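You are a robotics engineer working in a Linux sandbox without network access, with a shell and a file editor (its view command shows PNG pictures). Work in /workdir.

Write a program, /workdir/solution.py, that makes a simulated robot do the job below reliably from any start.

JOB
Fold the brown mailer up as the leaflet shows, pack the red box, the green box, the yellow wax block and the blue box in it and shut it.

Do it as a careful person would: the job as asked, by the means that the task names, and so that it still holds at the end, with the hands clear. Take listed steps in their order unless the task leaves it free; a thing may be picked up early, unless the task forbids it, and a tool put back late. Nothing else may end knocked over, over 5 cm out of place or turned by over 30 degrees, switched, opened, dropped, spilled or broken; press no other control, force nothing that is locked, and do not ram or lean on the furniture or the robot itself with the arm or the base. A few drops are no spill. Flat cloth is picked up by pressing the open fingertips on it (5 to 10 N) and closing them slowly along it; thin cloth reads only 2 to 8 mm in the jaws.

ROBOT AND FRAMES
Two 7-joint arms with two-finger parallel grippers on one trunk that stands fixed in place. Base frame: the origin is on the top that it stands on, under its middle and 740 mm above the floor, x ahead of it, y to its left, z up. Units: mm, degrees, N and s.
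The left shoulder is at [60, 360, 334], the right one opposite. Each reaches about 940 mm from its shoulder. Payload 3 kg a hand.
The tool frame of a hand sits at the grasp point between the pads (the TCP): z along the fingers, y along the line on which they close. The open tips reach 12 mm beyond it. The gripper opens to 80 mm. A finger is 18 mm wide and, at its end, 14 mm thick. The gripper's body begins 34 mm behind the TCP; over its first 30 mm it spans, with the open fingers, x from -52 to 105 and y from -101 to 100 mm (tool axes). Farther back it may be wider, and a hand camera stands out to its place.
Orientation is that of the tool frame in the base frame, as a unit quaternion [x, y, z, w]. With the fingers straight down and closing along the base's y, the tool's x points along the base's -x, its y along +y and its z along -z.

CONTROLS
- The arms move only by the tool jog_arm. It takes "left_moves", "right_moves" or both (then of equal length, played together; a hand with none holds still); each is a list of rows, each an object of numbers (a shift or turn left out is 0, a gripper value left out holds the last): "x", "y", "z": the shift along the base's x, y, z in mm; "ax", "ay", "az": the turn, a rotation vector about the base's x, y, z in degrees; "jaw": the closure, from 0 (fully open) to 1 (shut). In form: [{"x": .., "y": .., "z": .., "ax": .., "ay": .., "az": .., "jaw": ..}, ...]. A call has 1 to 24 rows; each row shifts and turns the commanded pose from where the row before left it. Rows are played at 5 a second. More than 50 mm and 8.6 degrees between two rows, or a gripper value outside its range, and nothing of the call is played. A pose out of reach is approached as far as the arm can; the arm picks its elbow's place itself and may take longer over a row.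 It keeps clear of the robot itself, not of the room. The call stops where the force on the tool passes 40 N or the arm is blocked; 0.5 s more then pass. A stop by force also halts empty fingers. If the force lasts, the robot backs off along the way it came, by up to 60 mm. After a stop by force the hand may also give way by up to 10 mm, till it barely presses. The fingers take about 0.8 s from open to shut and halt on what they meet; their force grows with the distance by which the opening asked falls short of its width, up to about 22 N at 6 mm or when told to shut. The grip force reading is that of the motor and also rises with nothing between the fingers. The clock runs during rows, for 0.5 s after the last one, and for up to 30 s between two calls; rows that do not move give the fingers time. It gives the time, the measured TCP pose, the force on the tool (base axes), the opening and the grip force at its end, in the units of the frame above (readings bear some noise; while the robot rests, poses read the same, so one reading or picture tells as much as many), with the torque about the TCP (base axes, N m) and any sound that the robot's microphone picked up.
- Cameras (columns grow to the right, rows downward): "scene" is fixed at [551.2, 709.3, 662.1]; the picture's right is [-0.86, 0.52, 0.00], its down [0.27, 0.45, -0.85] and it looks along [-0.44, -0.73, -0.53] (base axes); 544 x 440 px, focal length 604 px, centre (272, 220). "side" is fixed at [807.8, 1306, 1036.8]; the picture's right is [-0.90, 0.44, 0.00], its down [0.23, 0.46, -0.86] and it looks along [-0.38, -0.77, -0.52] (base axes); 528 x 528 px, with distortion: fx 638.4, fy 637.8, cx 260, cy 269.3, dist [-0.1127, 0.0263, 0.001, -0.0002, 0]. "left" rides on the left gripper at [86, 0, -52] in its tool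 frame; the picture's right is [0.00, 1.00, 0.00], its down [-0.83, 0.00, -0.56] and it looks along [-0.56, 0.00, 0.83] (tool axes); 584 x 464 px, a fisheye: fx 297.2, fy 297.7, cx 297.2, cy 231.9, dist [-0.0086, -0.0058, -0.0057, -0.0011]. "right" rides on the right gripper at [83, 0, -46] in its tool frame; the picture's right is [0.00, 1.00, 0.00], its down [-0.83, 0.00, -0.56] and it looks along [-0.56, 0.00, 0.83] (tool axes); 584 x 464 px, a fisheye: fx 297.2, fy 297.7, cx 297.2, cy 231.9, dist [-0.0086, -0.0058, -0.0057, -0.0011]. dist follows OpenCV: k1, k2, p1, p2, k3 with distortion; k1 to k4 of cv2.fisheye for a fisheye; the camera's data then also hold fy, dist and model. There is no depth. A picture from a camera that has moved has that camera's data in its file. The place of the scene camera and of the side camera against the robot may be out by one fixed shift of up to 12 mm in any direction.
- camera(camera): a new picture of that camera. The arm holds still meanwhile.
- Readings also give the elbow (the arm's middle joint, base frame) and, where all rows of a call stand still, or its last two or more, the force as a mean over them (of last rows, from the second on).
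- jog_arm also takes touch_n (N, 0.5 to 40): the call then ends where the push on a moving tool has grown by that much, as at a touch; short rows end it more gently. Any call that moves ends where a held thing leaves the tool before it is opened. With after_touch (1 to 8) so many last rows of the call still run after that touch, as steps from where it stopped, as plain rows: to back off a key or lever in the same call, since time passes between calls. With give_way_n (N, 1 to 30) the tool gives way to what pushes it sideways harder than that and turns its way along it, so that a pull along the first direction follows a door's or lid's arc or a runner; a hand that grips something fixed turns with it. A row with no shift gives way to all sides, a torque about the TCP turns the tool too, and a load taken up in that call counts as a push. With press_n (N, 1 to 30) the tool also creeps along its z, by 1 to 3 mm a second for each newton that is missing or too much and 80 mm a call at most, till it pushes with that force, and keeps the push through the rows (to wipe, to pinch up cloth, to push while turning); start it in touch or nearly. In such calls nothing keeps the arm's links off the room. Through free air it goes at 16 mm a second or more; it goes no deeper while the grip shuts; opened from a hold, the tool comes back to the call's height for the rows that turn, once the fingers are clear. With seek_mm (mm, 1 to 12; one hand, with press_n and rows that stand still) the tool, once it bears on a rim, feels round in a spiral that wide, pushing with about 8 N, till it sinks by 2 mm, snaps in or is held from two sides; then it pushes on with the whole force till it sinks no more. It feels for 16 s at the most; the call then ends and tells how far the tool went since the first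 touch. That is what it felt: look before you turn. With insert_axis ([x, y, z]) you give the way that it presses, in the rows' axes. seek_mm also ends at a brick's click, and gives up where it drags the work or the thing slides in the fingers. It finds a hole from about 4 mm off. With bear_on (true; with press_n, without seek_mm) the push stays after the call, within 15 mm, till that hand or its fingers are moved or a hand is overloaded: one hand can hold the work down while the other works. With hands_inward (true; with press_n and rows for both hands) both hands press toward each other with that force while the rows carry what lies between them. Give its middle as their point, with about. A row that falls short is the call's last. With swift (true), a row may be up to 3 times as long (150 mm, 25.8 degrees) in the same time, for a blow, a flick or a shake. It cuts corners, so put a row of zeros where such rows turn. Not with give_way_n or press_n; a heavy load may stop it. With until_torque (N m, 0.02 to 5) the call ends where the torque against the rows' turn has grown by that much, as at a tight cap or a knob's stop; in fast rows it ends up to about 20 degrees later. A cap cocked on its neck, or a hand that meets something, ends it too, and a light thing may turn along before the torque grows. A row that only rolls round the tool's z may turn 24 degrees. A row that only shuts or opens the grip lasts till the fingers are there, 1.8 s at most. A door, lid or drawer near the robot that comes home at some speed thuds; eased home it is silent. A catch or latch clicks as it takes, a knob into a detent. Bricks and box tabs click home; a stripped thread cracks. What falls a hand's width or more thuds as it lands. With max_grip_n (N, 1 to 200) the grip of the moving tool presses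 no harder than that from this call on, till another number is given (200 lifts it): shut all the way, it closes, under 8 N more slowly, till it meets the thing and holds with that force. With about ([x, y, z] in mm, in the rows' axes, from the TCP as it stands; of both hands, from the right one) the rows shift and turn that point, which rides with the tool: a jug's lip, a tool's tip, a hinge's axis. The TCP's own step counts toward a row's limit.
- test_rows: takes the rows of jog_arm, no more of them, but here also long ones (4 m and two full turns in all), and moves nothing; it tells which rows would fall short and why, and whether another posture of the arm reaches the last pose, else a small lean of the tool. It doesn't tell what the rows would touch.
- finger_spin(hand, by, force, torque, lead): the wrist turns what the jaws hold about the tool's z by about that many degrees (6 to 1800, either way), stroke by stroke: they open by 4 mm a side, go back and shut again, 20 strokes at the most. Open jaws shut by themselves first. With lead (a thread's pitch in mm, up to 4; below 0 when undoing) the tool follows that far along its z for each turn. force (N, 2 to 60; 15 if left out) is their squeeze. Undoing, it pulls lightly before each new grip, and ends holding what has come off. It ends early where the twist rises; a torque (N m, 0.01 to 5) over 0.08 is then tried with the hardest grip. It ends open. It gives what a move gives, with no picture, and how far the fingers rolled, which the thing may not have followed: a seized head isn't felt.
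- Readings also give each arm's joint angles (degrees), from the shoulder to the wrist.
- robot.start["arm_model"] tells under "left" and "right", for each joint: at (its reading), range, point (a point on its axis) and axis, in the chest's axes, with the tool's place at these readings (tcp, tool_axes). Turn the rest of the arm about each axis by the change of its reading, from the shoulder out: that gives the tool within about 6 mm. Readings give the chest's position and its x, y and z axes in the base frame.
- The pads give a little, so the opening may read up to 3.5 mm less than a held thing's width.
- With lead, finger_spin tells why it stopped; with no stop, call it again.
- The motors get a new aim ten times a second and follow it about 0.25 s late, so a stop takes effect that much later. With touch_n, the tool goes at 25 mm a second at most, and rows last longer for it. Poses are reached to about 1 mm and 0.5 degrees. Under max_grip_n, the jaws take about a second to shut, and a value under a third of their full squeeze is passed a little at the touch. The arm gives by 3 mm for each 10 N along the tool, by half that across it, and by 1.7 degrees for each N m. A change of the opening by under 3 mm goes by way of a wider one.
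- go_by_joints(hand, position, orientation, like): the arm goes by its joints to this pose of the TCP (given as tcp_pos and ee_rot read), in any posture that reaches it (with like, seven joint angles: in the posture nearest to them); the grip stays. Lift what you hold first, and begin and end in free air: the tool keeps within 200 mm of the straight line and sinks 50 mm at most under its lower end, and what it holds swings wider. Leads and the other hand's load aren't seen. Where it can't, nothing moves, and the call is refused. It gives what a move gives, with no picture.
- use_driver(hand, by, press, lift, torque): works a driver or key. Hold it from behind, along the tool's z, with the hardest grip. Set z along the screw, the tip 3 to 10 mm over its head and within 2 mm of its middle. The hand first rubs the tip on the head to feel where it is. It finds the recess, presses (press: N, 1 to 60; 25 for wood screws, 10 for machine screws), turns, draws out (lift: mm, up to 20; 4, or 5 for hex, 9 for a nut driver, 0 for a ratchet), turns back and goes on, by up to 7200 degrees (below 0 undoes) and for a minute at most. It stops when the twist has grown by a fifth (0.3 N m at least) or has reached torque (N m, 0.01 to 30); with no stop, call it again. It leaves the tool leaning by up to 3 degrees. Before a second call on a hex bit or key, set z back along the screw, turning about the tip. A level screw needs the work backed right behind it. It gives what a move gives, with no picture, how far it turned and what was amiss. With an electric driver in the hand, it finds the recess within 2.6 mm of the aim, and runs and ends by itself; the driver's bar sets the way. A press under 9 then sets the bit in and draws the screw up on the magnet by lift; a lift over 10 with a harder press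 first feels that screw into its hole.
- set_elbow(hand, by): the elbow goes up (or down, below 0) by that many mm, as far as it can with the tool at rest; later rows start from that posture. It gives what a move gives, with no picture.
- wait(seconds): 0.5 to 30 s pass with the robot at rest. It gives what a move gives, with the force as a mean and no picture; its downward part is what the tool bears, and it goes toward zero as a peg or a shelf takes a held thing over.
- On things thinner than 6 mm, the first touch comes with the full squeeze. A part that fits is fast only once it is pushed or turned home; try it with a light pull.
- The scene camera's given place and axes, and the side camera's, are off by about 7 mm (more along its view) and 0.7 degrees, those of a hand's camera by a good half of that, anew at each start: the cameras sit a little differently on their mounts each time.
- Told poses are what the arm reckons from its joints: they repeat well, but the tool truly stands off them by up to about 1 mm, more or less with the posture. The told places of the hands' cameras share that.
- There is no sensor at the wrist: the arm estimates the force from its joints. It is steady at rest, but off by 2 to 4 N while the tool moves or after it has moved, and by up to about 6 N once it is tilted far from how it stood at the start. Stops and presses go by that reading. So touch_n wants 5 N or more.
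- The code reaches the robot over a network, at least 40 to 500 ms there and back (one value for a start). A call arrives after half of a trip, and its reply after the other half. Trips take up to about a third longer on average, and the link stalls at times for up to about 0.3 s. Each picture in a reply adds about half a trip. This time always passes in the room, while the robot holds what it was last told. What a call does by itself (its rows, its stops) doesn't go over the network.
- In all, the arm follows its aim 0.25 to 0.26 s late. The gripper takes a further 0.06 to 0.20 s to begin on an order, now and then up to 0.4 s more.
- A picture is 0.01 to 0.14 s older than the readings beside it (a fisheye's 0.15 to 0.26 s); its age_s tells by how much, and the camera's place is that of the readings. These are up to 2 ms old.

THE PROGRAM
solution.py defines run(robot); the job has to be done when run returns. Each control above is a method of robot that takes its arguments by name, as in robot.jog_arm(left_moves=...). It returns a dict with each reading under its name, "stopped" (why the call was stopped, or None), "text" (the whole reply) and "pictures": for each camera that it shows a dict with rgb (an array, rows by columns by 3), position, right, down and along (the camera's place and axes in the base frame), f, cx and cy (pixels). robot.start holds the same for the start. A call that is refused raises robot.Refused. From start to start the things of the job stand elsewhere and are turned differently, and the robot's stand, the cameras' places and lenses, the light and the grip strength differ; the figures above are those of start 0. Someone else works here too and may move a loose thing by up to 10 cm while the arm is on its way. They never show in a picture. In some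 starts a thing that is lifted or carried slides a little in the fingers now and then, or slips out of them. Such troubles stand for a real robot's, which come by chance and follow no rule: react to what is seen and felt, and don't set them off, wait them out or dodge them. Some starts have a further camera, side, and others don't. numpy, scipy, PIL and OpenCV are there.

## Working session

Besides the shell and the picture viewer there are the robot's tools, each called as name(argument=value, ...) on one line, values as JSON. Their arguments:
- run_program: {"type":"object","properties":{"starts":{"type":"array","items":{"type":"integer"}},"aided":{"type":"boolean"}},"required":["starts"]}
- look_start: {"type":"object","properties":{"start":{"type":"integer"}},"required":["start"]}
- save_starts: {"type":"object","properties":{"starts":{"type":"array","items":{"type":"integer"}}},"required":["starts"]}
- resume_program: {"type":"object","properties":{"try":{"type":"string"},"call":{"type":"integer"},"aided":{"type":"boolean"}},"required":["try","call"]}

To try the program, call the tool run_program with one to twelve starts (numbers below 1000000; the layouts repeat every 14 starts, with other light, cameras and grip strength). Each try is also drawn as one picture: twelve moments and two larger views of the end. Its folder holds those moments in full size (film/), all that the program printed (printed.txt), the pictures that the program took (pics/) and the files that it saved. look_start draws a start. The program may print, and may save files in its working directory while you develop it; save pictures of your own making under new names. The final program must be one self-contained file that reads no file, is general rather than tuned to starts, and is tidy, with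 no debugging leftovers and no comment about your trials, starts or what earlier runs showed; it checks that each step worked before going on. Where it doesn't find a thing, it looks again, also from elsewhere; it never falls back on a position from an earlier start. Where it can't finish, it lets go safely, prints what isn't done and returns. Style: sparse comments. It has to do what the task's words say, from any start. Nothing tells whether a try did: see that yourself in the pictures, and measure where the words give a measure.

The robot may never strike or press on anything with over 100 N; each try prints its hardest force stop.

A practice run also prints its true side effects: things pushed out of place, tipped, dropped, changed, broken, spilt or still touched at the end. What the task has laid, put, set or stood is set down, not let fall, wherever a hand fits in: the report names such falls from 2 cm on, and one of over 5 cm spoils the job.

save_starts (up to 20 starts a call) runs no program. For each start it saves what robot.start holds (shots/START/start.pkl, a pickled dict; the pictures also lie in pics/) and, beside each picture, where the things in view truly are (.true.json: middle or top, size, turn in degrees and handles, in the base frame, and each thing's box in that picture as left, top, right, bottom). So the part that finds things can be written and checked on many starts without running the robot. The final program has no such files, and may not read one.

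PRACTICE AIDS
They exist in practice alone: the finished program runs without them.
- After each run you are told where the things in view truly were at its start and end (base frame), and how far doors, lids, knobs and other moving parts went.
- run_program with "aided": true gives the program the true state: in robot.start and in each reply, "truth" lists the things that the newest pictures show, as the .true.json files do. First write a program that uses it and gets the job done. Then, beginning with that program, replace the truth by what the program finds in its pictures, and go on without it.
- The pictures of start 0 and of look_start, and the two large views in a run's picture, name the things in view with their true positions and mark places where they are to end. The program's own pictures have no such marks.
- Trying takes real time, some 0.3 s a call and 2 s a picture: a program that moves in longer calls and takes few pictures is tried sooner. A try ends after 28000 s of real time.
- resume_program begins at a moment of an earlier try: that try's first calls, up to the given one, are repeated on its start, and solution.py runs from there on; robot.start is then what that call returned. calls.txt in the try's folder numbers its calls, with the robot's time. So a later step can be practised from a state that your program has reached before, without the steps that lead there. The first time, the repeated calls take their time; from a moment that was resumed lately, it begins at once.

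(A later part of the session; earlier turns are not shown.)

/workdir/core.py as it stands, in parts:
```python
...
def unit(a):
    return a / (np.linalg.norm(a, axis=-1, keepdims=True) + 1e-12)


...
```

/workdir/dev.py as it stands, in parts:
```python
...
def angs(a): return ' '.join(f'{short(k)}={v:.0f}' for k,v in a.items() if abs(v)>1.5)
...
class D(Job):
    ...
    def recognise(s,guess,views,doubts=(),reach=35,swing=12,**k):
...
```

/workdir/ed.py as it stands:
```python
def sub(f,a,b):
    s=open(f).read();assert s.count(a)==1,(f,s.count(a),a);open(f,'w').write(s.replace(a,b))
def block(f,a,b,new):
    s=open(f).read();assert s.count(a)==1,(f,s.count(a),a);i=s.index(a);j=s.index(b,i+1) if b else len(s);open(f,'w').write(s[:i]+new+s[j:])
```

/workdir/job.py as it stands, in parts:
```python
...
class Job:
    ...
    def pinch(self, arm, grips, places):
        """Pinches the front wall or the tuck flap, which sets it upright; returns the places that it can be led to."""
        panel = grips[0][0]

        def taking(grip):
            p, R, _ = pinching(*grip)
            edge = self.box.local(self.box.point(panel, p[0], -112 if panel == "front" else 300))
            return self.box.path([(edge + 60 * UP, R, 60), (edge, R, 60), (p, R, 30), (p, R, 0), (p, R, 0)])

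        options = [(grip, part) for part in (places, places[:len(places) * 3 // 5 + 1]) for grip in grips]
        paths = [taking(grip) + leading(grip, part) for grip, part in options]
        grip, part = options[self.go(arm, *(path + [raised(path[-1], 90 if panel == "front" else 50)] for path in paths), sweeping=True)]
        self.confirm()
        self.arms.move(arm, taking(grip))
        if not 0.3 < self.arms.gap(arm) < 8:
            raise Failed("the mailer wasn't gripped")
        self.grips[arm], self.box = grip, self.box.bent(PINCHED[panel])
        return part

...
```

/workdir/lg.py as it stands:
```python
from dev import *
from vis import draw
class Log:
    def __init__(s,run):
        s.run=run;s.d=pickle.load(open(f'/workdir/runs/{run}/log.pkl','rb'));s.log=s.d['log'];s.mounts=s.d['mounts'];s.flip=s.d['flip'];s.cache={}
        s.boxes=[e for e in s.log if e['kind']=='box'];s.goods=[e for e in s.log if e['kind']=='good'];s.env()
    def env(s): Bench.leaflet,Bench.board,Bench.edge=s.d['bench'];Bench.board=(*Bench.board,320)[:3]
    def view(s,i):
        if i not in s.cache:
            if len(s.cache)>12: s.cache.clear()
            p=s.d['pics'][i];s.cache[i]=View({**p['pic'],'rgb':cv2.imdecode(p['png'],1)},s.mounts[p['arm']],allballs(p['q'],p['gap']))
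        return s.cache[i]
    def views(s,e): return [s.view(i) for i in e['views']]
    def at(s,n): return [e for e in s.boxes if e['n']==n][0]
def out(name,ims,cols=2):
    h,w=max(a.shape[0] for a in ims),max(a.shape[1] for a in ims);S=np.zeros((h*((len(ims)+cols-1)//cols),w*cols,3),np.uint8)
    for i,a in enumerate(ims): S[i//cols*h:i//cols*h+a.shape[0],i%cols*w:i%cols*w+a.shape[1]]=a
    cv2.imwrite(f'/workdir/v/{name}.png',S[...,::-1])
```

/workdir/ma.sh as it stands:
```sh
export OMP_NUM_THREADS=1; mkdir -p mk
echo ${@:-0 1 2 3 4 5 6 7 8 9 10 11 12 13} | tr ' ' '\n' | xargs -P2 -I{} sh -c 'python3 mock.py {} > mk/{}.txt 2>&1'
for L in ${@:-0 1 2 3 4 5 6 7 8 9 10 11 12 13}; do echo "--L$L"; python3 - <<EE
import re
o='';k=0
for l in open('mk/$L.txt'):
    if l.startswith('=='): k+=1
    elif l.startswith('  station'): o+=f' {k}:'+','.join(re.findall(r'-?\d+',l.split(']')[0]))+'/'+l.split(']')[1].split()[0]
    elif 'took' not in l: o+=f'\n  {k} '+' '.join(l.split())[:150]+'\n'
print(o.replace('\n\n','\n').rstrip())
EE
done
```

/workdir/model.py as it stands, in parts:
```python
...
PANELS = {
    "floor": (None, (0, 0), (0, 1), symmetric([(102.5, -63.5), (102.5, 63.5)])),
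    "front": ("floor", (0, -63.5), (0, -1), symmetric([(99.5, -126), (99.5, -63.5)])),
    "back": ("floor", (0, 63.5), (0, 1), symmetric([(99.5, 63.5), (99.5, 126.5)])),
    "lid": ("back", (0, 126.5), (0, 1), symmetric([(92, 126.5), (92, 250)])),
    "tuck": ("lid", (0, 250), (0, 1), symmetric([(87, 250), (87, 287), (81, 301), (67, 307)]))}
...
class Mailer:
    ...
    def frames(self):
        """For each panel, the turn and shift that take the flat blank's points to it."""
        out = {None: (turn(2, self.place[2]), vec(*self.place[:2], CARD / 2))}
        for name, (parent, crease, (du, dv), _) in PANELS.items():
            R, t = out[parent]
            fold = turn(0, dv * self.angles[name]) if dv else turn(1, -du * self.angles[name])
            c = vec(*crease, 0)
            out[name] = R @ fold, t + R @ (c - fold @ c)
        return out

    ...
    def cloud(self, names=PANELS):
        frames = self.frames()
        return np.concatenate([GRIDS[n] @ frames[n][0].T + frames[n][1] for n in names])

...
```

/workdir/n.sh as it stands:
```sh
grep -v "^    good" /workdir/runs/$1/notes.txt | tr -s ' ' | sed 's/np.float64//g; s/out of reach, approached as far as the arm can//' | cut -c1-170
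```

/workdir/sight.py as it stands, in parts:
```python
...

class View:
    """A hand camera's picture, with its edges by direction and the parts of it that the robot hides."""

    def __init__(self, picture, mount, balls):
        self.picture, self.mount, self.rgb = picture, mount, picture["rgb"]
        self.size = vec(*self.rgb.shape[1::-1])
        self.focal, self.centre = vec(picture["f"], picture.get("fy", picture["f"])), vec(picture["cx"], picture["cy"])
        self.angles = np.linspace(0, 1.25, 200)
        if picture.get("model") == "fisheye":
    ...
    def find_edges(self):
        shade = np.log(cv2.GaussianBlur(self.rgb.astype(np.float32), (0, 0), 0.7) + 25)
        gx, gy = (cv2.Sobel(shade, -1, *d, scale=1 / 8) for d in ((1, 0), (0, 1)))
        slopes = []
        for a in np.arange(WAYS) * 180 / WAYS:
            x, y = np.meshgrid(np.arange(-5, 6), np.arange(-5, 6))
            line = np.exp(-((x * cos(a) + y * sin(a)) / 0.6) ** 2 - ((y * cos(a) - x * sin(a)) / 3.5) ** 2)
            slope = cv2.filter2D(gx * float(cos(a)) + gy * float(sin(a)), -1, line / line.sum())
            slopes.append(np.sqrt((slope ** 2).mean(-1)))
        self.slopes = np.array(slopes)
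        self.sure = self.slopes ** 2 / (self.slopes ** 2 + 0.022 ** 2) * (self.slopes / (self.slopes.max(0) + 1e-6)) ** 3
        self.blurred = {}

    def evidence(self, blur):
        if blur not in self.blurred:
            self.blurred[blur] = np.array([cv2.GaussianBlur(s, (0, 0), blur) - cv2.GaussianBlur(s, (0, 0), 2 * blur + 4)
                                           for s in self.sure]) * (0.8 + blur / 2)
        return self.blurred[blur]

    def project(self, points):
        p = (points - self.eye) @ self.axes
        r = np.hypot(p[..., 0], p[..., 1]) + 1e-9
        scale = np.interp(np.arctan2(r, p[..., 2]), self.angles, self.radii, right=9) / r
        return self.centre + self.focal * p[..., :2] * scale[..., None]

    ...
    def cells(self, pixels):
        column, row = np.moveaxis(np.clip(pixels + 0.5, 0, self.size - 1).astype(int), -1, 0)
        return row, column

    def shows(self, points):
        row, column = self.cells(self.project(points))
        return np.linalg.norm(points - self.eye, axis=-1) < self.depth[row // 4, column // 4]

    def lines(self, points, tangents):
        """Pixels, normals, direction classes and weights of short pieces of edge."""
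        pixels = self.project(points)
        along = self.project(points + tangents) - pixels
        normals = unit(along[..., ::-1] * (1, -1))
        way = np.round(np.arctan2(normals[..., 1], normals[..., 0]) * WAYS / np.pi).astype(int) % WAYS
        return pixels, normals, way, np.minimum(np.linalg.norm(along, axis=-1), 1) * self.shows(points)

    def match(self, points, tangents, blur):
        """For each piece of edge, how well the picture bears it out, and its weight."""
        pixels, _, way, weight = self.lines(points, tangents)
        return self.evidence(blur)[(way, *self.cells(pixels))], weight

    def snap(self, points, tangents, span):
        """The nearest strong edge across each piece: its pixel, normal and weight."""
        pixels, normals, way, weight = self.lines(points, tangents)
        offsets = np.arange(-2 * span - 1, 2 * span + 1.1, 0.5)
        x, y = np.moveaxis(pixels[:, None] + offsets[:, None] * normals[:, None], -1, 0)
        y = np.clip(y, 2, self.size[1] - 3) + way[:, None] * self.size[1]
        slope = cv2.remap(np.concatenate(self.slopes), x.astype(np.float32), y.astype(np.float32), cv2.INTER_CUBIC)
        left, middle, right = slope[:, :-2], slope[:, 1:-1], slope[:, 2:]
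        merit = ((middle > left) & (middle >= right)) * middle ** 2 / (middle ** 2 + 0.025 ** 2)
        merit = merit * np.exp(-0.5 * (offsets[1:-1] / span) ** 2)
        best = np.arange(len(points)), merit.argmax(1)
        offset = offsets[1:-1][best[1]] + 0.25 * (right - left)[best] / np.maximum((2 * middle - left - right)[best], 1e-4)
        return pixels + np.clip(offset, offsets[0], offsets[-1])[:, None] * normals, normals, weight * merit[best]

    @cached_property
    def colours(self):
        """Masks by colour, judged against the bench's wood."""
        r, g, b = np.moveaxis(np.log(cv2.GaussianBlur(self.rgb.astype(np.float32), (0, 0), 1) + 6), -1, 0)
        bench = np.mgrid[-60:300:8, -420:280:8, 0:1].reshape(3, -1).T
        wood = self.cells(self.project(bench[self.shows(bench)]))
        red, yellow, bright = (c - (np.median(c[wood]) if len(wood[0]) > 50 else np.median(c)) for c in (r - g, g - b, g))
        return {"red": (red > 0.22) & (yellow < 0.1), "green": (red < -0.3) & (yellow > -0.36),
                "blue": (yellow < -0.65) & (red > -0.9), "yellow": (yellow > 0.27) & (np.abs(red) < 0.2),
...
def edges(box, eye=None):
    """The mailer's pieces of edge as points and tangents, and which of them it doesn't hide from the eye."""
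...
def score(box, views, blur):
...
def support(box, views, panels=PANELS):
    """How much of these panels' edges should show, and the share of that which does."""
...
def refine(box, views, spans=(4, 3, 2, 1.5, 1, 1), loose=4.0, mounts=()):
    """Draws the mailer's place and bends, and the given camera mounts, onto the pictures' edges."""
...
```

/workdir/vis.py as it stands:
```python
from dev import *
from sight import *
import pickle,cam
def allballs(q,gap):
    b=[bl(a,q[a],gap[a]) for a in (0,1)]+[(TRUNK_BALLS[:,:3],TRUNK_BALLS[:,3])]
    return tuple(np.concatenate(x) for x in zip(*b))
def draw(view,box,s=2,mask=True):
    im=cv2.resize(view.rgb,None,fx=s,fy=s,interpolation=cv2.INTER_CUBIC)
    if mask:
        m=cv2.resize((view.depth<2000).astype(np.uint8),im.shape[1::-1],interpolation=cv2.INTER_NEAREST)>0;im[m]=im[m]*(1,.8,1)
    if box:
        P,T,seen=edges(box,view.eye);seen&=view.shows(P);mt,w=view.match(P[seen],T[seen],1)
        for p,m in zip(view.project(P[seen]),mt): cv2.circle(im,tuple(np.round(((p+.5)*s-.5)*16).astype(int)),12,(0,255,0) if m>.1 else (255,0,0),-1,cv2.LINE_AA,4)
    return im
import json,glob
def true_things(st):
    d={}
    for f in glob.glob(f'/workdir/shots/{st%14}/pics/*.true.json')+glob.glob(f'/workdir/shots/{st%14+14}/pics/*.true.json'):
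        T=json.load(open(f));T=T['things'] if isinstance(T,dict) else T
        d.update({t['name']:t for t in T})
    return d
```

```bash
cd /workdir; for r in 066_start6 070_start6 066_start2 070_start2; do echo $r; ./n.sh $r | awk '/== folding a pair/{c++} c==1' | head -12; done
```

```text
066_start6
== folding a pair of ears in 110
#118 t269 pinch/steer/bring [ 224. -131. 222.] 
#126 t284 unpinch/steer/bring/present [ 279. -192. 94.] front=86 back=73
#134 t296 pinch/steer/bring [ 279. -192. 94.] 
#140 t303 steer/bring/present/ears [ 279. -192. 94.] 
#144 t319 held [ 279. -192. 94.] back=70 fe+=142 be+=-1
 N [-69.2 -67.5 49.8] err [-0.4 -0.1 -0.1] F [1.2 0.5 0.1] q [ -4 8 27 167 40 9 -111] gap 2.7
 F [110.6 -26.8 42.3] err [0.3 0.2 0.3] F [ 1.7 0.2 -0.4] q [ 60 25 1 136 -1 19 -114] gap 59.5
#149 t323 ears [ 279. -192. 94.] fe+=83
#155 t343 held [ 279. -192. 94.] be+=140
 N [-69.1 -67.5 49.8] err [-0.4 -0. -0.1] F [-0.3 -0.8 0. ] q [ -4 8 27 166 40 10 -112] gap 2.7
 F [106.5 31.6 41.8] err [-0.1 -0.1 -0.1] F [2. 0.1 1.9] q [ 52 24 15 143 5 8 -116] gap 59.8
070_start6
== folding a pair of ears in 126
#134 t295 pinch/steer/bring [ 213. -121. 224.] 
#142 t311 unpinch/steer/bring/present [ 270. -167. 84.] back=70
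#150 t324 pinch/steer/bring [ 272. -165. 84.] 
#156 t332 steer/bring/present/ears [ 265. -183. 88.] tilt1 front=87
#160 t347 held [ 265. -183. 88.] back=72 fe+=141
 N [-70.9 -66.9 50.3] err [-0. 0.1 0.4] F [0.7 0.5 2. ] q [-39 10 57 173 19 3 -89] gap 2.6
 F [110.5 -25.8 42.2] err [-0.7 0.1 0.2] F [-1.7 0.9 0.4] q [ 58 24 2 137 -3 18 -118] gap 59.7
#165 t352 ears [ 265. -183. 88.] fe+=83
#170 t370 held [ 264. -183. 88.] be+=141
 N [-70.8 -66.8 50.3] err [-0.1 0.2 0.4] F [-0.6 -1.2 4.6] q [-39 10 57 173 19 3 -89] gap 2.6
 F [111.3 30.8 41.3] err [ 0.5 -0.2 0.2] F [ 1.7 -0.3 1.2] q [ 52 23 15 144 20 9 -136] gap 69.5
066_start2
== folding a pair of ears in 124
#132 t248 pinch/steer/bring [ 225. -130. 222.] 
#140 t261 unpinch/steer/bring/present [ 255. -190. 94.] tilt2 front=89 back=75 outer-=2
#146 t268 unpinch/steer/bring/present [ 271. -190. 94.] front=78 back=73 outer-=0
#154 t277 pinch/steer/bring [ 271. -190. 94.] 
#160 t283 steer/bring/present/ears [ 280. -192. 94.] front=86
#164 t296 held [ 280. -192. 94.] back=70 fe+=143
 N [-69.5 -66.8 49.9] err [-0.1 -0.5 0. ] F [ 0.3 -1.2 -0.8] q [ -2 8 25 167 41 10 -111] gap 2.6
 F [110. -26.3 42. ] err [-0.1 -0.4 0. ] F [-0.6 0. 0. ] q [ 60 25 1 136 -2 19 -114] gap 60.2
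#169 t300 ears [ 280. -192. 94.] fe+=83
#175 t316 held [ 279. -193. 94.] be+=139
 N [-69.5 -66.7 50. ] err [-0.2 -0.5 0.1] F [-0.8 -0.2 -0.4] q [ -2 8 25 166 41 10 -111] gap 2.7
070_start2
== folding a pair of ears in 125
#133 t262 pinch/steer/bring [ 227. -130. 222.] 
#141 t276 unpinch/steer/bring/present [ 286. -179. 76.] front=86 back=72
#149 t285 pinch/steer/bring [ 286. -179. 76.] 
#155 t291 steer/bring/present/ears [ 283. -180. 76.] 
#159 t304 held [ 284. -180. 76.] fe+=141 be+=-1
 N [-69.4 -67.5 50. ] err [-0.3 0.4 0.1] F [ 0.8 -0.7 -0.9] q [-35 10 57 172 39 1 -93] gap 2.7
 F [110.9 -25.9 41.7] err [-0.4 0.6 -0.3] F [-0.3 0. 0. ] q [ 56 27 2 132 -3 21 -134] gap 59.5
#164 t308 ears [ 283. -181. 76.] fe+=82
 ! 167 jog_arm ['stopped in row 18 (left hand): force at 40 N']
#170 t325 held [ 287. -188. 76.] back=77 be+=142
 N [-74.8 -71.9 50.3] err [-0.4 0. -0.1] F [ 0.5 -1.3 -1.1] q [-36 11 57 172 39 0 -95] gap 2.7
```

```bash
cd /workdir; python3 - <<'E'
from ed import *
sub('job.py','''[(grip, part) for part in (places, places[:len(places) * 3 // 5 + 1]) for grip in grips]''','''[(grip, places[:int(len(places) * share) + 1]) for share in (1, 0.6, 0.3) for grip in grips]''')
E
(./ma.sh 4 12 > a.txt 2>&1 &) ; cat > t.py <<'E'
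from lg import *
import sys
for run in ('066_start6',):
    L=Log(run)
    for e in L.boxes:
        g,t=e['guess'],e['true']
        print(e['n'],e['tag'][:24],(g.place-t.place).round().astype(int),angs({k:g.angles[k]-t.angles[k] for k in PANELS if abs(g.angles[k]-t.angles[k])>4}))
E
python3 t.py; ls runs | tail -32 | tr '\n' ' '
```

```text
11 survey [-62  -5 -10] 
39 approach/drag/bring [ 0  1 -1] 
47 drag/bring/front_wall [-38   7   1] 
52 approach/hold/front_wall [0 0 0] 
68 front_wall [2 2 0] 
76 pinch/steer/bring [0 0 0] 
83 unpinch/steer/bring/back [0 1 0] 
91 approach/hold/back_wall [0 0 0] 
110 back_wall [1 0 0] lid=-10 tuck=14 be+=5
118 pinch/steer/bring [0 0 0] 
126 unpinch/steer/bring/pres [1 1 0] back=5
134 pinch/steer/bring [0 0 0] 
140 steer/bring/present/ears [1 1 0] 
149 ears [0 0 0] be+=-4
160 ears [0 0 0] 
179 side_wall [-1  0  0] 
187 unpinch/steer/bring/pres [0 1 0] 
195 pinch/steer/bring [0 0 0] 
201 steer/bring/present/ears [-1  1  0] 
210 ears [ 0  0 -1] 
221 ears [1 0 1] wing-=-8
229 steer/bring/present/side [ 0  1 -1] 
248 side_wall [0 0 1] rim-=5
257 unpinch/first_roll [ 0 -2  0] be-=-7
265 approach/first_roll [0 0 0] 
270 first_roll [0 0 0] back=15 be-=7
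282 check_roll/first_roll [-11  -8   7] back=-15
290 pinch/steer/bring [0 0 0] 
297 unpinch/steer/bring/seco [1 0 0] 
306 approach/second_roll [0 0 0] 
313 approach/roll_up/second_ [0 0 0] 
320 second_roll [0 3 0] 
332 check_roll/second_roll [0 8 0] rim+=5
339 pinch/steer/bring [0 0 0] 
346 unpinch/steer/bring/turn [0 0 0] 
366 approach/pack [0 0 0] 
389 approach/pack [0 0 0] 
412 approach/pack [ 0 -1  0] 
435 approach/pack [0 0 0] 
450 approach/bend_tuck [0 0 0] 
459 bend_tuck [0 0 0] 
466 approach/bend_tuck [0 0 0] 
474 bend_tuck [-1  0  0] 
481 approach/wings_in [0 0 0] 
488 approach/wings_in [0 0 0] 
503 find_mailer [66 19  1] lid=-10 tuck=12 wing+=-18 wing-=-18
521 find_mailer [0 0 0] 
539 find_mailer [0 0 0] 
056_start0 057_start0 058_start0 059_start0 060_start0 061_start15 061_start16 061_start18 061_start20 061_start25 061_start26 062_start0 062_start1 062_start11 062_start12 063_start0 064_start0 065_start0 066_start12 066_start2 066_start4 066_start6 067_start6 068_start6 069_start6 070_start12 070_start2 070_start4 070_start6 071_start6 072_start6 073_start6 
```

```bash
cd /workdir; cat > ev.py <<'E'
"""python3 ev.py RUN [-a] : recognise on a log; prints the doubtful ones"""
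from lg import *
import sys
ALL='-a' in sys.argv
ns=[int(a) for a in sys.argv[2:] if a.isdigit()]
L=Log(sys.argv[1]);T=[];E=[]
for e in L.boxes:
    if e['swing']>=180 or ns and e['n'] not in ns: continue
    V=L.views(e);g,t=e['guess'],e['true'];t0=time.process_time()
    b=sight.recognise(g,V,e['doubts'],e['reach'],e['swing']);T.append(time.process_time()-t0)
    head=f"{sys.argv[1][1:3]}/{sys.argv[1][9:]} {e['n']} {e['tag'][:18]}"
    if b is None: print(head,'NONE',np.round(support(t,V),2).tolist(),'tilt',getattr(t,'tilt',0));continue
    d=b.place-t.place;da={k:b.angles[k]-t.angles[k] for k in PANELS if abs(b.angles[k]-t.angles[k])>(3 if k in('back','lid','front') else 6)}
    E.append(np.abs(d))
    if ALL or np.abs(d*(1,1,2)).max()>2.2 or da: print(head,d,angs(da),np.round(support(b,V),2).tolist(),f"tilt{t.tilt}" if getattr(t,'tilt',0) else '')
print(sys.argv[1],len(T),f'time {np.mean(T):.1f} max {np.max(T):.1f} median err',np.median(E,0),np.percentile(E,90,axis=0))
E
cat > evs.sh <<'E'
export OMP_NUM_THREADS=1; mkdir -p ev
R=${@:-066_start2 066_start6 066_start4 066_start12 070_start2 070_start6 070_start4 070_start12 071_start6 073_start6}
echo $R | tr ' ' '\n' | xargs -P2 -I{} sh -c 'python3 ev.py {} > ev/{}.txt 2>&1'
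for r in $R; do cat ev/$r.txt | tr -s ' '; done
E
chmod +x evs.sh; sleep 100; cat a.txt; time ./evs.sh 066_start6 070_start2
```

```text
66/6 110 back_wall [ 0.1 -0.2 0.4] back=-3 lid=-10 tuck=13 be+=6 [630.59, 0.54] 
66/6 118 pinch/steer/bring NONE [419.06, 0.38] tilt 0
66/6 126 unpinch/steer/brin [1.7 0.3 0. ] front=-3 back=5 [287.42, 0.62] 
66/6 134 pinch/steer/bring NONE [476.95, 0.38] tilt 0
66/6 140 steer/bring/presen NONE [436.36, 0.33] tilt 0
66/6 149 ears NONE [579.18, 0.34] tilt 0
66/6 160 ears NONE [579.37, 0.32] tilt 0
66/6 179 side_wall NONE [582.9, 0.26] tilt 0
66/6 187 unpinch/steer/brin NONE [523.57, 0.33] tilt 0
66/6 195 pinch/steer/bring NONE [523.02, 0.42] tilt 0
66/6 201 steer/bring/presen NONE [436.47, 0.39] tilt 0
66/6 210 ears NONE [554.05, 0.32] tilt 0
66/6 221 ears NONE [537.11, 0.39] tilt 0
66/6 229 steer/bring/presen NONE [410.58, 0.31] tilt 0
66/6 248 side_wall NONE [508.14, 0.29] tilt 1
66/6 257 unpinch/first_roll NONE [477.42, 0.24] tilt 0
66/6 265 approach/first_rol NONE [540.6, 0.36] tilt 0
66/6 270 first_roll NONE [545.46, 0.31] tilt 0
66/6 282 check_roll/first_r NONE [432.94, 0.35] tilt 0
66/6 290 pinch/steer/bring NONE [391.79, 0.36] tilt 0
66/6 297 unpinch/steer/brin NONE [298.06, 0.33] tilt 0
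66/6 306 approach/second_ro NONE [533.03, 0.29] tilt 0
66/6 313 approach/roll_up/s NONE [428.68, 0.25] tilt 0
66/6 320 second_roll NONE [524.87, 0.32] tilt 0
66/6 332 check_roll/second_ NONE [674.56, 0.31] tilt 0
66/6 339 pinch/steer/bring NONE [546.41, 0.28] tilt 0
66/6 346 unpinch/steer/brin NONE [365.53, 0.15] tilt 0
66/6 366 approach/pack NONE [210.97, 0.39] tilt 0
66/6 389 approach/pack NONE [187.0, 0.34] tilt 0
66/6 412 approach/pack NONE [190.0, 0.33] tilt 0
66/6 435 approach/pack NONE [219.57, 0.44] tilt 0
66/6 450 approach/bend_tuck NONE [301.93, 0.25] tilt 0
66/6 459 bend_tuck NONE [336.11, 0.31] tilt 0
66/6 466 approach/bend_tuck NONE [296.26, 0.3] tilt 0
66/6 474 bend_tuck NONE [284.18, 0.33] tilt 0
66/6 481 approach/wings_in NONE [383.33, 0.3] tilt 0
66/6 488 approach/wings_in NONE [759.44, 0.31] tilt 0
66/6 503 find_mailer NONE [531.51, 0.18] tilt 0
66/6 521 find_mailer NONE [532.84, 0.19] tilt 0
66/6 539 find_mailer NONE [533.19, 0.19] tilt 0
066_start6 47 time 0.8 max 3.1 median err [0.4 0.3 0.4] [1.5 0.8 0.6]
70/2 48 drag/bring/front_w NONE [631.03, 0.69] tilt 0
70/2 82 front_wall NONE [732.23, 0.5] tilt 0
70/2 98 unpinch/steer/brin [-0.4 1.3 -0.1] front=4 [459.39, 0.62] 
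70/2 125 back_wall [ 0.1 -0.2 0.2] back=-3 tuck=6 [610.37, 0.53] 
70/2 133 pinch/steer/bring NONE [405.79, 0.38] tilt 0
70/2 141 unpinch/steer/brin [-0.9 -0.3 -0.2] lid=-3 [307.7, 0.53] 
70/2 149 pinch/steer/bring NONE [502.16, 0.44] tilt 0
70/2 155 steer/bring/presen NONE [448.36, 0.4] tilt 0
70/2 164 ears NONE [532.32, 0.37] tilt 0
70/2 175 ears NONE [514.01, 0.3] tilt 0
70/2 194 side_wall NONE [554.13, 0.3] tilt 0
70/2 202 unpinch/steer/brin NONE [502.27, 0.4] tilt 0
70/2 210 pinch/steer/bring NONE [525.12, 0.43] tilt 0
70/2 216 steer/bring/presen NONE [428.97, 0.38] tilt 0
70/2 225 ears NONE [537.94, 0.34] tilt 0
70/2 236 ears NONE [506.33, 0.24] tilt 0
70/2 243 steer/bring/presen NONE [397.55, 0.35] tilt 0
70/2 262 side_wall NONE [488.38, 0.26] tilt 0
70/2 271 unpinch/first_roll NONE [436.02, 0.24] tilt 0
70/2 279 approach/first_rol NONE [523.2, 0.36] tilt 0
70/2 284 first_roll NONE [505.07, 0.25] tilt 0
70/2 295 check_roll/first_r NONE [437.49, 0.37] tilt 0
70/2 302 pinch/steer/bring NONE [395.86, 0.38] tilt 0
70/2 309 unpinch/steer/brin NONE [285.97, 0.36] tilt 0
70/2 318 approach/second_ro NONE [520.09, 0.29] tilt 0
70/2 325 approach/roll_up/s NONE [429.69, 0.27] tilt 0
70/2 332 second_roll NONE [492.08, 0.25] tilt 0
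70/2 343 check_roll/second_ NONE [536.91, 0.24] tilt 0
70/2 350 pinch/steer/bring NONE [545.41, 0.28] tilt 0
70/2 358 unpinch/steer/brin NONE [348.02, 0.21] tilt 0
70/2 378 approach/pack NONE [210.18, 0.3] tilt 0
70/2 401 approach/pack NONE [183.0, 0.27] tilt 0
70/2 431 find_mailer NONE [558.55, 0.27] tilt 0
70/2 455 approach/pack NONE [180.0, 0.26] tilt 0
70/2 478 approach/pack NONE [208.41, 0.45] tilt 0
70/2 495 approach/bend_wing NONE [599.16, 0.29] tilt 0
70/2 501 approach/bend_wing NONE [726.76, 0.32] tilt 0
70/2 515 check_wings/bend_w NONE [707.71, 0.33] tilt 0
70/2 523 approach/bend_tuck NONE [530.96, 0.25] tilt 0
70/2 532 bend_tuck NONE [585.78, 0.31] tilt 0
70/2 539 approach/bend_tuck NONE [541.23, 0.34] tilt 0
70/2 547 bend_tuck NONE [528.8, 0.32] tilt 0
70/2 554 approach/wings_in NONE [606.74, 0.24] tilt 0
70/2 560 approach/wings_in NONE [732.39, 0.27] tilt 0
70/2 574 find_mailer NONE [536.43, 0.31] tilt 0
70/2 593 find_mailer NONE [507.21, 0.22] tilt 0
70/2 612 find_mailer NONE [463.0, 0.25] tilt 0
070_start2 53 time 0.9 max 3.1 median err [0.7 0.3 0.2] [1. 1.3 0.5]
real	2m9.677s
user	2m0.178s
sys	0m4.334s
```

```bash
cd /workdir; cat a.txt; cat > sh.py <<'E'
"""python3 sh.py RUN n [-r] [-0/-1] [-n]: truth (or result) drawn over the pictures"""
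from lg import *
import sys
L=Log(sys.argv[1]);ims=[]
for n in [int(a) for a in sys.argv[2:] if a.isdigit()]:
    e=L.at(n);V=L.views(e);b=e['true']
    if '-r' in sys.argv: b=sight.recognise(e['guess'],V,e['doubts'],e['reach'],e['swing'])
    for k,v in enumerate(V):
        if f'-{1-k}' in sys.argv: continue
        P=e['true'].cloud();P=P[v.shows(P)]
        if not len(P): continue
        px=v.project(P);lo=np.maximum(px.min(0)-12,0).astype(int);hi=np.minimum(px.max(0)+12,v.size).astype(int);s=min(4,760/(hi-lo).max())
        im=draw(v,None if '-n' in sys.argv else b,s);ims.append(im[int(lo[1]*s):int(hi[1]*s),int(lo[0]*s):int(hi[0]*s)])
out('s',ims,min(2,len(ims)))
E
python3 sh.py 070_start2 164
```

```text
(no output)
```

View /workdir/v/s.png

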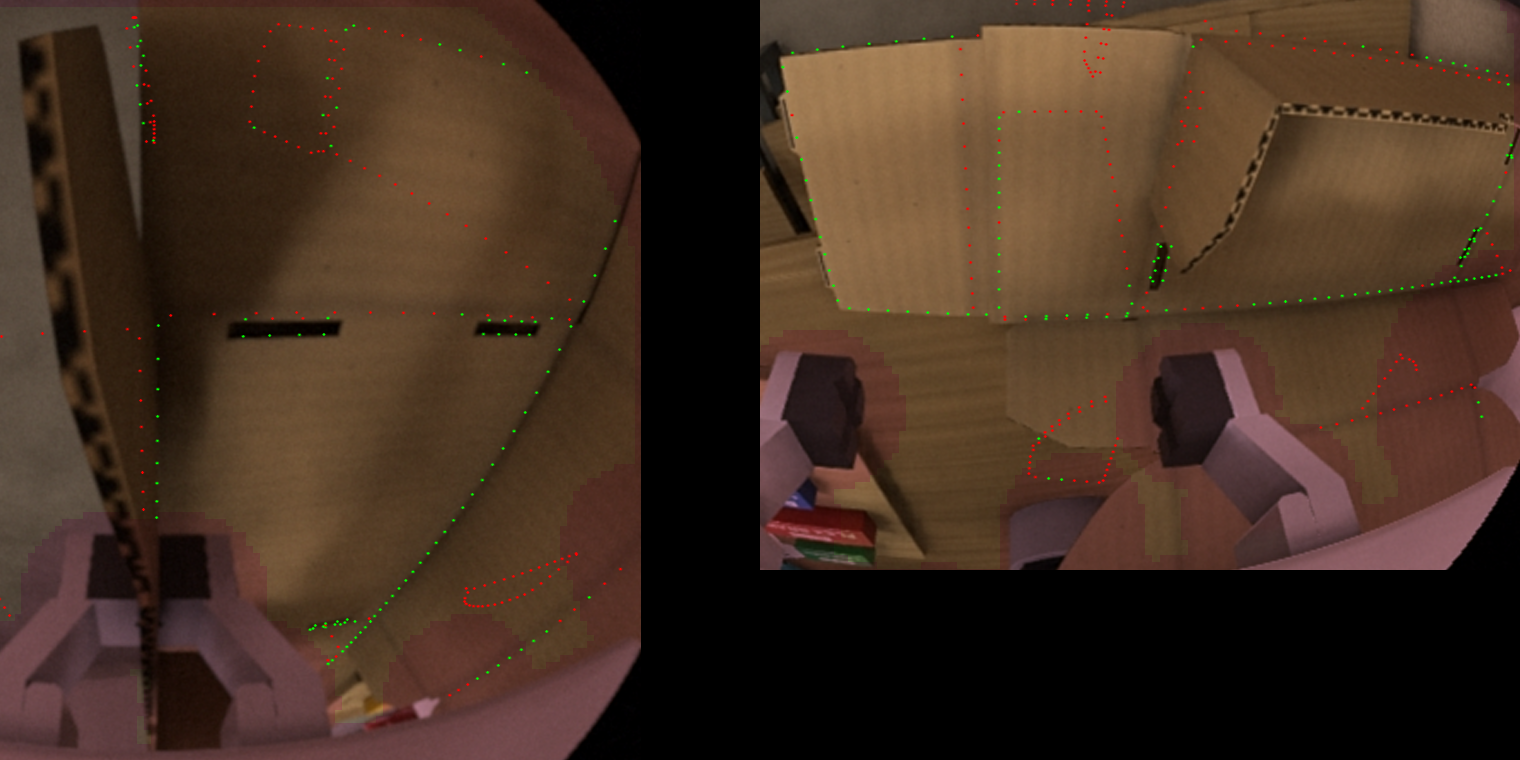

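```bash
cd /workdir; python3 - <<'E'
from ed import *
sub('model.py','''            out[name] = R @ fold, t + R @ (c - fold @ c)
        return out''','''            out[name] = R @ fold, t + R @ (c - fold @ c)
        return {name: out[name] for name in PANELS}''')
E
cat a.txt; cat mk/4.txt | tail -3; python3 sh.py 070_start2 164;  ./evs.sh 066_start6 070_start2
```

```text
66/6 68 front_wall [ 0.9 -3.3 -0.6] [933.7, 0.65] 
66/6 110 back_wall [-1.2 -0.6 0.2] lid=-13 tuck=14 be+=6 [808.43, 0.61] 
66/6 221 ears [-0.1 1. 0.2] wing-=-8 [613.75, 0.68] 
66/6 248 side_wall [0. 0.3 0.5] rim-=6 [588.64, 0.61] tilt1
66/6 257 unpinch/first_roll [-0.2 -0.6 -0.3] be-=-10 [528.52, 0.51] 
66/6 270 first_roll [-0.4 0.4 -0.4] back=15 [678.76, 0.63] 
66/6 282 check_roll/first_r NONE [592.79, 0.57] tilt 0
66/6 297 unpinch/steer/brin [ 1.6 0.7 -0.2] lid=-5 [293.1, 0.8] 
66/6 320 second_roll [0. 2.6 0.1] [387.16, 0.6] 
66/6 450 approach/bend_tuck [-0.9 -0.1 0. ] back=4 lid=-6 [359.2, 0.75] 
66/6 503 find_mailer [-25.2 -3.5 -0.1] front=-5 lid=-8 tuck=9 wing+=-16 wing-=-14 [354.82, 0.55] 
66/6 539 find_mailer [ 0.5 1.6 -0.2] lid=-3 [363.14, 0.8] 
066_start6 47 time 0.8 max 2.3 median err [0.5 0.6 0.2] [1.2 1.6 0.6]
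70/2 48 drag/bring/front_w NONE [631.03, 0.69] tilt 0
70/2 82 front_wall [-2.2 -4.3 -0.5] [864.1, 0.53] 
70/2 125 back_wall [-0.2 -0.3 0.1] back=-8 lid=4 tuck=7 be+=10 [826.79, 0.66] 
70/2 133 pinch/steer/bring [-0. 1.9 0.1] back=-3 lid=4 [500.61, 0.67] 
70/2 155 steer/bring/presen [ 1.5 4.8 -0.2] [470.79, 0.64] 
70/2 194 side_wall [-0.1 0.2 -0.3] back=-3 [569.16, 0.64] 
70/2 236 ears [-0.6 -0.6 -0.5] back=5 [539.67, 0.63] 
70/2 243 steer/bring/presen [ 0.7 0.2 -0.1] lid=-5 [460.75, 0.66] 
70/2 271 unpinch/first_roll NONE [458.27, 0.45] tilt 0
70/2 284 first_roll [-0.2 -0.9 0.3] back=12 [693.2, 0.57] 
70/2 295 check_roll/first_r [ 0.1 -0.6 0. ] back=-15 lid=6 [611.08, 0.54] 
70/2 332 second_roll [-1.9 3.1 -0.1] be+=7 [373.73, 0.57] 
70/2 343 check_roll/second_ [-1.2 0.6 0.5] be+=-6 [601.15, 0.66] 
70/2 401 approach/pack NONE [349.81, 0.49] tilt 0
70/2 431 find_mailer [ 0.8 -6.1 -0.2] lid=-4 [520.73, 0.56] 
70/2 523 approach/bend_tuck [0.1 0.4 0.1] back=4 lid=-7 [479.12, 0.69] 
70/2 574 find_mailer NONE [371.89, 0.72] tilt 0
70/2 593 find_mailer [1.9 0.6 0. ] rim+=-12 inner+=11 rim-=-9 inner-=9 [320.44, 0.75] 
070_start2 53 time 0.9 max 2.7 median err [0.6 0.5 0.2] [1.8 1.9 0.5]
```

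View /workdir/v/s.png

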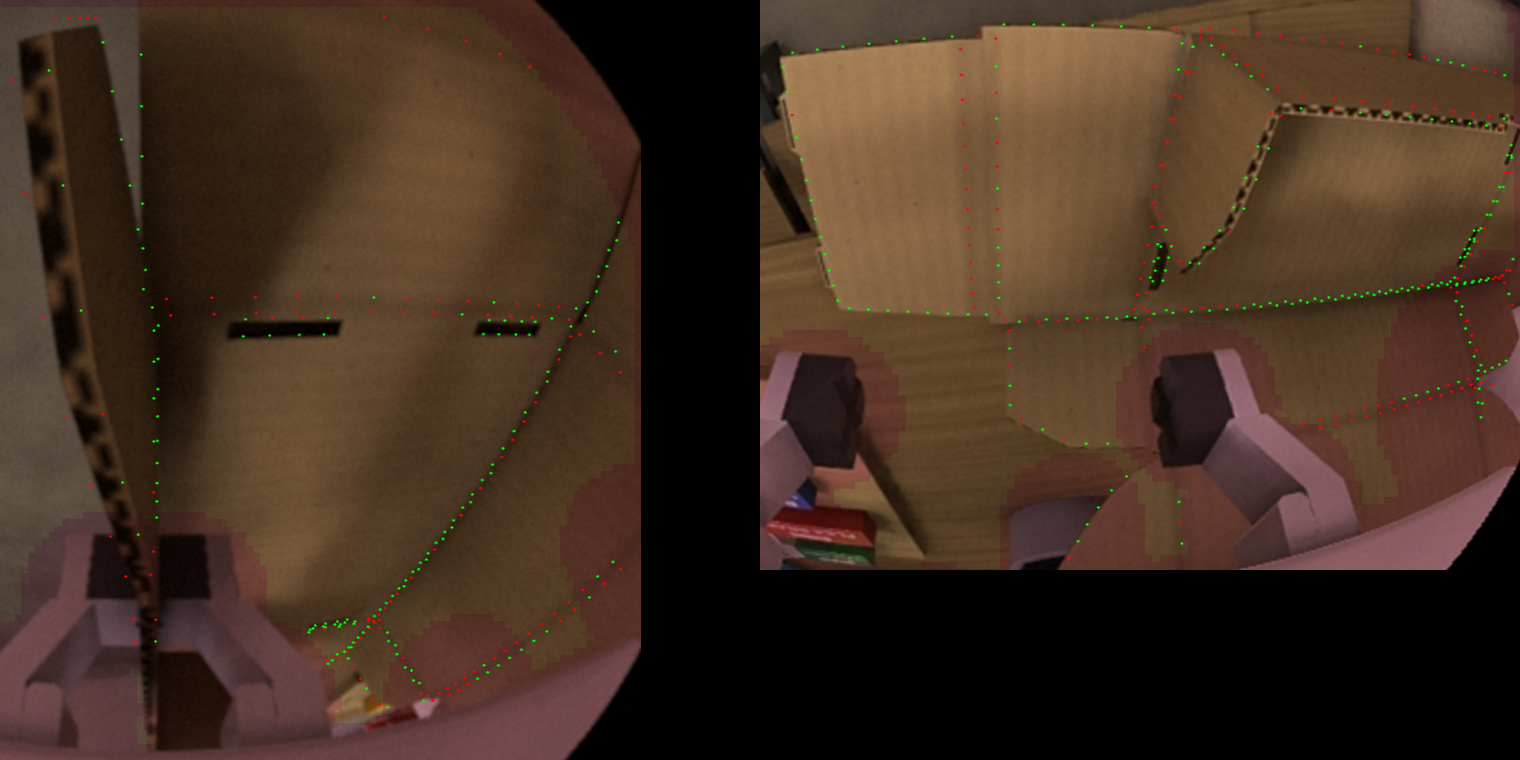

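```bash
cd /workdir; ps aux | grep mock.py | head -3; cat a.txt; cat > t.py <<'E'
from lg import *
from collections import defaultdict
S=defaultdict(lambda:np.zeros(3));names=list(PANELS)
rings=[np.array(p[3],np.float32) for p in PANELS.values()]
# neighbour panel of each crease piece
nb=[]
for k,p,t,c in zip(EDGE_PANEL,EDGE_POINT,EDGE_TANGENT,EDGE_CUT):
    o=p[:2]+3*vec(t[1],-t[0]);j=PANEL_MAP[int(o[1]+140.5),int(o[0]+250.5)]
    nb.append(-1 if c.any() or j<0 or j==k else max(j,k))
for run in ('066_start6','070_start2'):
  L=Log(run)
  for e in L.boxes[1::2]:
    V=L.views(e);b=refine(e['true'],V,(1,1),.7)
    for v in V:
        P,T,seen=edges(b,v.eye);m,w=v.match(P,T,1);w=w*seen
        R,t=map(np.array,zip(*b.frames().values()));si=unit(((v.eye-t)[:,None]@R)[EDGE_PANEL,0]-EDGE_POINT)
        for i in np.flatnonzero(w):
            if EDGE_CUT[i].any():
                c=si[i]@EDGE_CUT[i];k=('cut','face' if si[i,2]*EDGE_POINT[i,2]>0 else 'far','flute' if c>.3 else 'thin' if c>0 else 'plain','low' if P[i,2]<6 else 'high')
            elif nb[i]<0: k=('slot',)
            else:
                n=names[nb[i]];a=abs(b.angles[n]);k=('crease',n if isinstance(n,str) else n[0],'bent' if a>50 else 'some' if a>15 else 'flat','in' if EDGE_POINT[i,2]>0 else 'out','child' if nb[i]==EDGE_PANEL[i] else 'par')
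            S[k]+=w[i]*vec(1,m[i],m[i]>.1)
for k in sorted(S):
    s=S[k]
    if s[0]>40: print(*k,int(s[0]),round(s[1]/s[0],2),round(s[2]/s[0],2),end=' | ')
t=time.time();[score(b,V,1) for _ in range(20)];print((time.time()-t)/20,len(EDGE_PANEL))
t=time.time();L.cache.clear();L.views(e);print(time.time()-t)
E
OMP_NUM_THREADS=1 python3 t.py
```

```text
agent    11498  0.0  0.0   3660  2416 ?        S    23:03   0:00 xargs -P2 -I{} sh -c python3 mock.py {} > mk/{}.txt 2>&1
agent    11499  0.0  0.1   5260  4192 ?        S    23:03   0:00 sh -c python3 mock.py 4 > mk/4.txt 2>&1
crease back bent in child 621 0.2 0.67 | crease back bent in par 657 0.33 0.84 | crease back bent out child 246 0.23 0.65 | crease back flat in child 265 0.06 0.35 | crease back flat in par 284 0.19 0.8 | crease back ear bent in child 171 0.27 0.75 | crease back ear bent in par 191 0.29 0.76 | crease back ear bent out child 121 0.42 0.83 | crease back ear bent out par 92 0.28 0.72 | crease back ear flat in child 211 0.1 0.49 | crease back ear flat in par 256 0.04 0.29 | crease front bent in child 467 0.17 0.6 | crease front bent in par 495 0.13 0.5 | crease front bent out child 358 0.31 0.73 | crease front flat in child 141 0.09 0.42 | crease front flat in par 149 0.04 0.2 | crease front ear bent in child 107 0.17 0.67 | crease front ear bent in par 105 0.22 0.68 | crease front ear bent out child 159 0.34 0.72 | crease front ear bent out par 118 0.22 0.59 | crease front ear flat in child 129 0.11 0.58 | crease front ear flat in par 194 0.13 0.55 | crease front ear flat out child 45 0.27 0.79 | crease inner bent out child 286 0.44 0.84 | crease inner bent out par 488 0.36 0.79 | crease inner flat in child 535 0.17 0.64 | crease inner flat out child 97 0.0 0.13 | crease inner flat out par 98 0.01 0.14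 | crease lid flat in par 803 0.07 0.39 | crease lid flat out child 161 -0.03 0.3 | crease lid flat out par 181 -0.0 0.34 | crease lid some out child 43 0.55 0.98 | crease lid some out par 43 0.56 0.99 | crease outer bent in par 60 0.22 0.64 | crease outer bent out child 289 0.3 0.76 | crease outer flat in child 399 0.11 0.47 | crease outer flat in par 697 0.17 0.54 | crease outer some in par 388 0.19 0.61 | crease rim bent out child 510 0.26 0.69 | crease rim bent out par 228 0.36 0.77 | crease rim flat in par 589 0.07 0.42 | crease rim some out child 81 0.05 0.38 | crease rim some out par 53 0.17 0.62 | crease tuck bent out child 53 0.22 0.77 | crease tuck bent out par 44 0.22 0.77 | crease tuck flat in child 188 0.25 0.78 | crease tuck flat in par 142 0.21 0.75 | crease tuck flat out par 53 0.17 0.6 | crease tuck some out child 51 0.58 1.0 | crease tuck some out par 48 0.53 1.0 | crease wing bent out child 74 0.34 0.87 | crease wing bent out par 94 0.38 0.87 | crease wing flat in child 564 0.07 0.39 | crease wing flat in par 576 0.04 0.32 | crease wing flat out child 83 0.1 0.45 | crease wing flat out par 70 0.09 0.46 | crease wing some out child 47 0.26 0.9 | crease wing some out par 47 0.26 0.84 | cut face flute high 1962 0.22 0.63 | cut face flute low 427 0.56 0.97 | cut face plain high 1931 0.33 0.72 | cut face plain low 1774 0.43 0.85 | cut face thin high 687 0.3 0.67 | cut face thin low 295 0.42 0.84 | cut far flute high 2043 0.28 0.71 | cut far flute low 426 0.45 0.9 | slot 2197 0.25 0.68 | 0.0029678821563720705 1372
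0.27276110649108887
```

```bash
cd /workdir; cat a.txt; cp sight.py sight_old1.py; python3 - <<'E'
from ed import *
sub('sight.py','''        self.sure = self.slopes ** 2 / (self.slopes ** 2 + 0.022 ** 2) * (self.slopes / (self.slopes.max(0) + 1e-6)) ** 3
        self.blurred = {}

    def evidence(self, blur):
        if blur not in self.blurred:
            self.blurred[blur] = np.array([cv2.GaussianBlur(s, (0, 0), blur) - cv2.GaussianBlur(s, (0, 0), 2 * blur + 4)
                                           for s in self.sure]) * (0.8 + blur / 2)
        return self.blurred[blur]
''','''        sure = self.slopes ** 2 / (self.slopes ** 2 + 0.022 ** 2) * (self.slopes / (self.slopes.max(0) + 1e-6)) ** 3
        self.evidence = np.array([[(blurred(s, blur) - blurred(s, 2 * blur + 4)) * (0.8 + blur / 2) for s in sure]
                                  for blur in (1, 2, 4, 8)], np.float16)
''')
sub('sight.py','''class View:''','''def blurred(image, by):
    if by > 3:
        return cv2.pyrUp(blurred(cv2.pyrDown(image), np.sqrt(by ** 2 - 2) / 2), dstsize=image.shape[::-1])
    return cv2.GaussianBlur(image, (0, 0), by)


class View:''')
sub('sight.py','''    def match(self, points, tangents, blur):
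        """For each piece of edge, how well the picture bears it out, and its weight."""
        pixels, _, way, weight = self.lines(points, tangents)
        return self.evidence(blur)[(way, *self.cells(pixels))], weight
''','''    def scale(self, points):
        return self.focal[0] / np.linalg.norm(points - self.eye, axis=-1)

    def match(self, points, tangents, slack):
        """For each piece of edge, how well the picture bears it out within so many mm, and its weight."""
        pixels, _, way, weight = self.lines(points, tangents)
        level = np.digitize(slack * self.scale(points), (1.4, 2.8, 5.6))
        return self.evidence[(level, way, *self.cells(pixels))], weight
''')
block('sight.py','    def snap(','    @cached_property','''    def snap(self, points, tangents, slack):
        """The nearest strong edge across each piece: its pixel, normal and weight."""
        pixels, normals, way, weight = self.lines(points, tangents)
        scale = np.minimum(self.scale(points), 3)
        span = slack * np.maximum(scale, 1)[:, None]
        offsets = np.arange(-2 * span.max() - 1, 2 * span.max() + 1.1, 0.5)
        x, y = np.moveaxis(pixels[:, None] + offsets[:, None] * normals[:, None], -1, 0)
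        y = np.clip(y, 2, self.size[1] - 3) + way[:, None] * self.size[1]
        slope = cv2.remap(self.slopes.reshape(-1, self.rgb.shape[1]), x.astype(np.float32), y.astype(np.float32), cv2.INTER_CUBIC)
        left, middle, right = slope[:, :-2], slope[:, 1:-1], slope[:, 2:]
        merit = ((middle > left) & (middle >= right)) * middle ** 2 / (middle ** 2 + 0.025 ** 2)
        merit = merit * np.exp(-0.5 * (offsets[1:-1] / span) ** 2)
        best = np.arange(len(points)), merit.argmax(1)
        offset = offsets[1:-1][best[1]] + 0.25 * (right - left)[best] / np.maximum((2 * middle - left - right)[best], 1e-4)
        return pixels + np.clip(offset, offsets[0], offsets[-1])[:, None] * normals, normals, weight * merit[best] / (0.8 + 0.2 * scale ** 2)

''')
E
cat ed.py; grep -n "cached_property" sight.py
```

```text
def sub(f,a,b):
    s=open(f).read();assert s.count(a)==1,(f,s.count(a),a);open(f,'w').write(s.replace(a,b))
def block(f,a,b,new):
    s=open(f).read();assert s.count(a)==1,(f,s.count(a),a);i=s.index(a);j=s.index(b,i+1) if b else len(s);open(f,'w').write(s[:i]+new+s[j:])
110:    @cached_property
```

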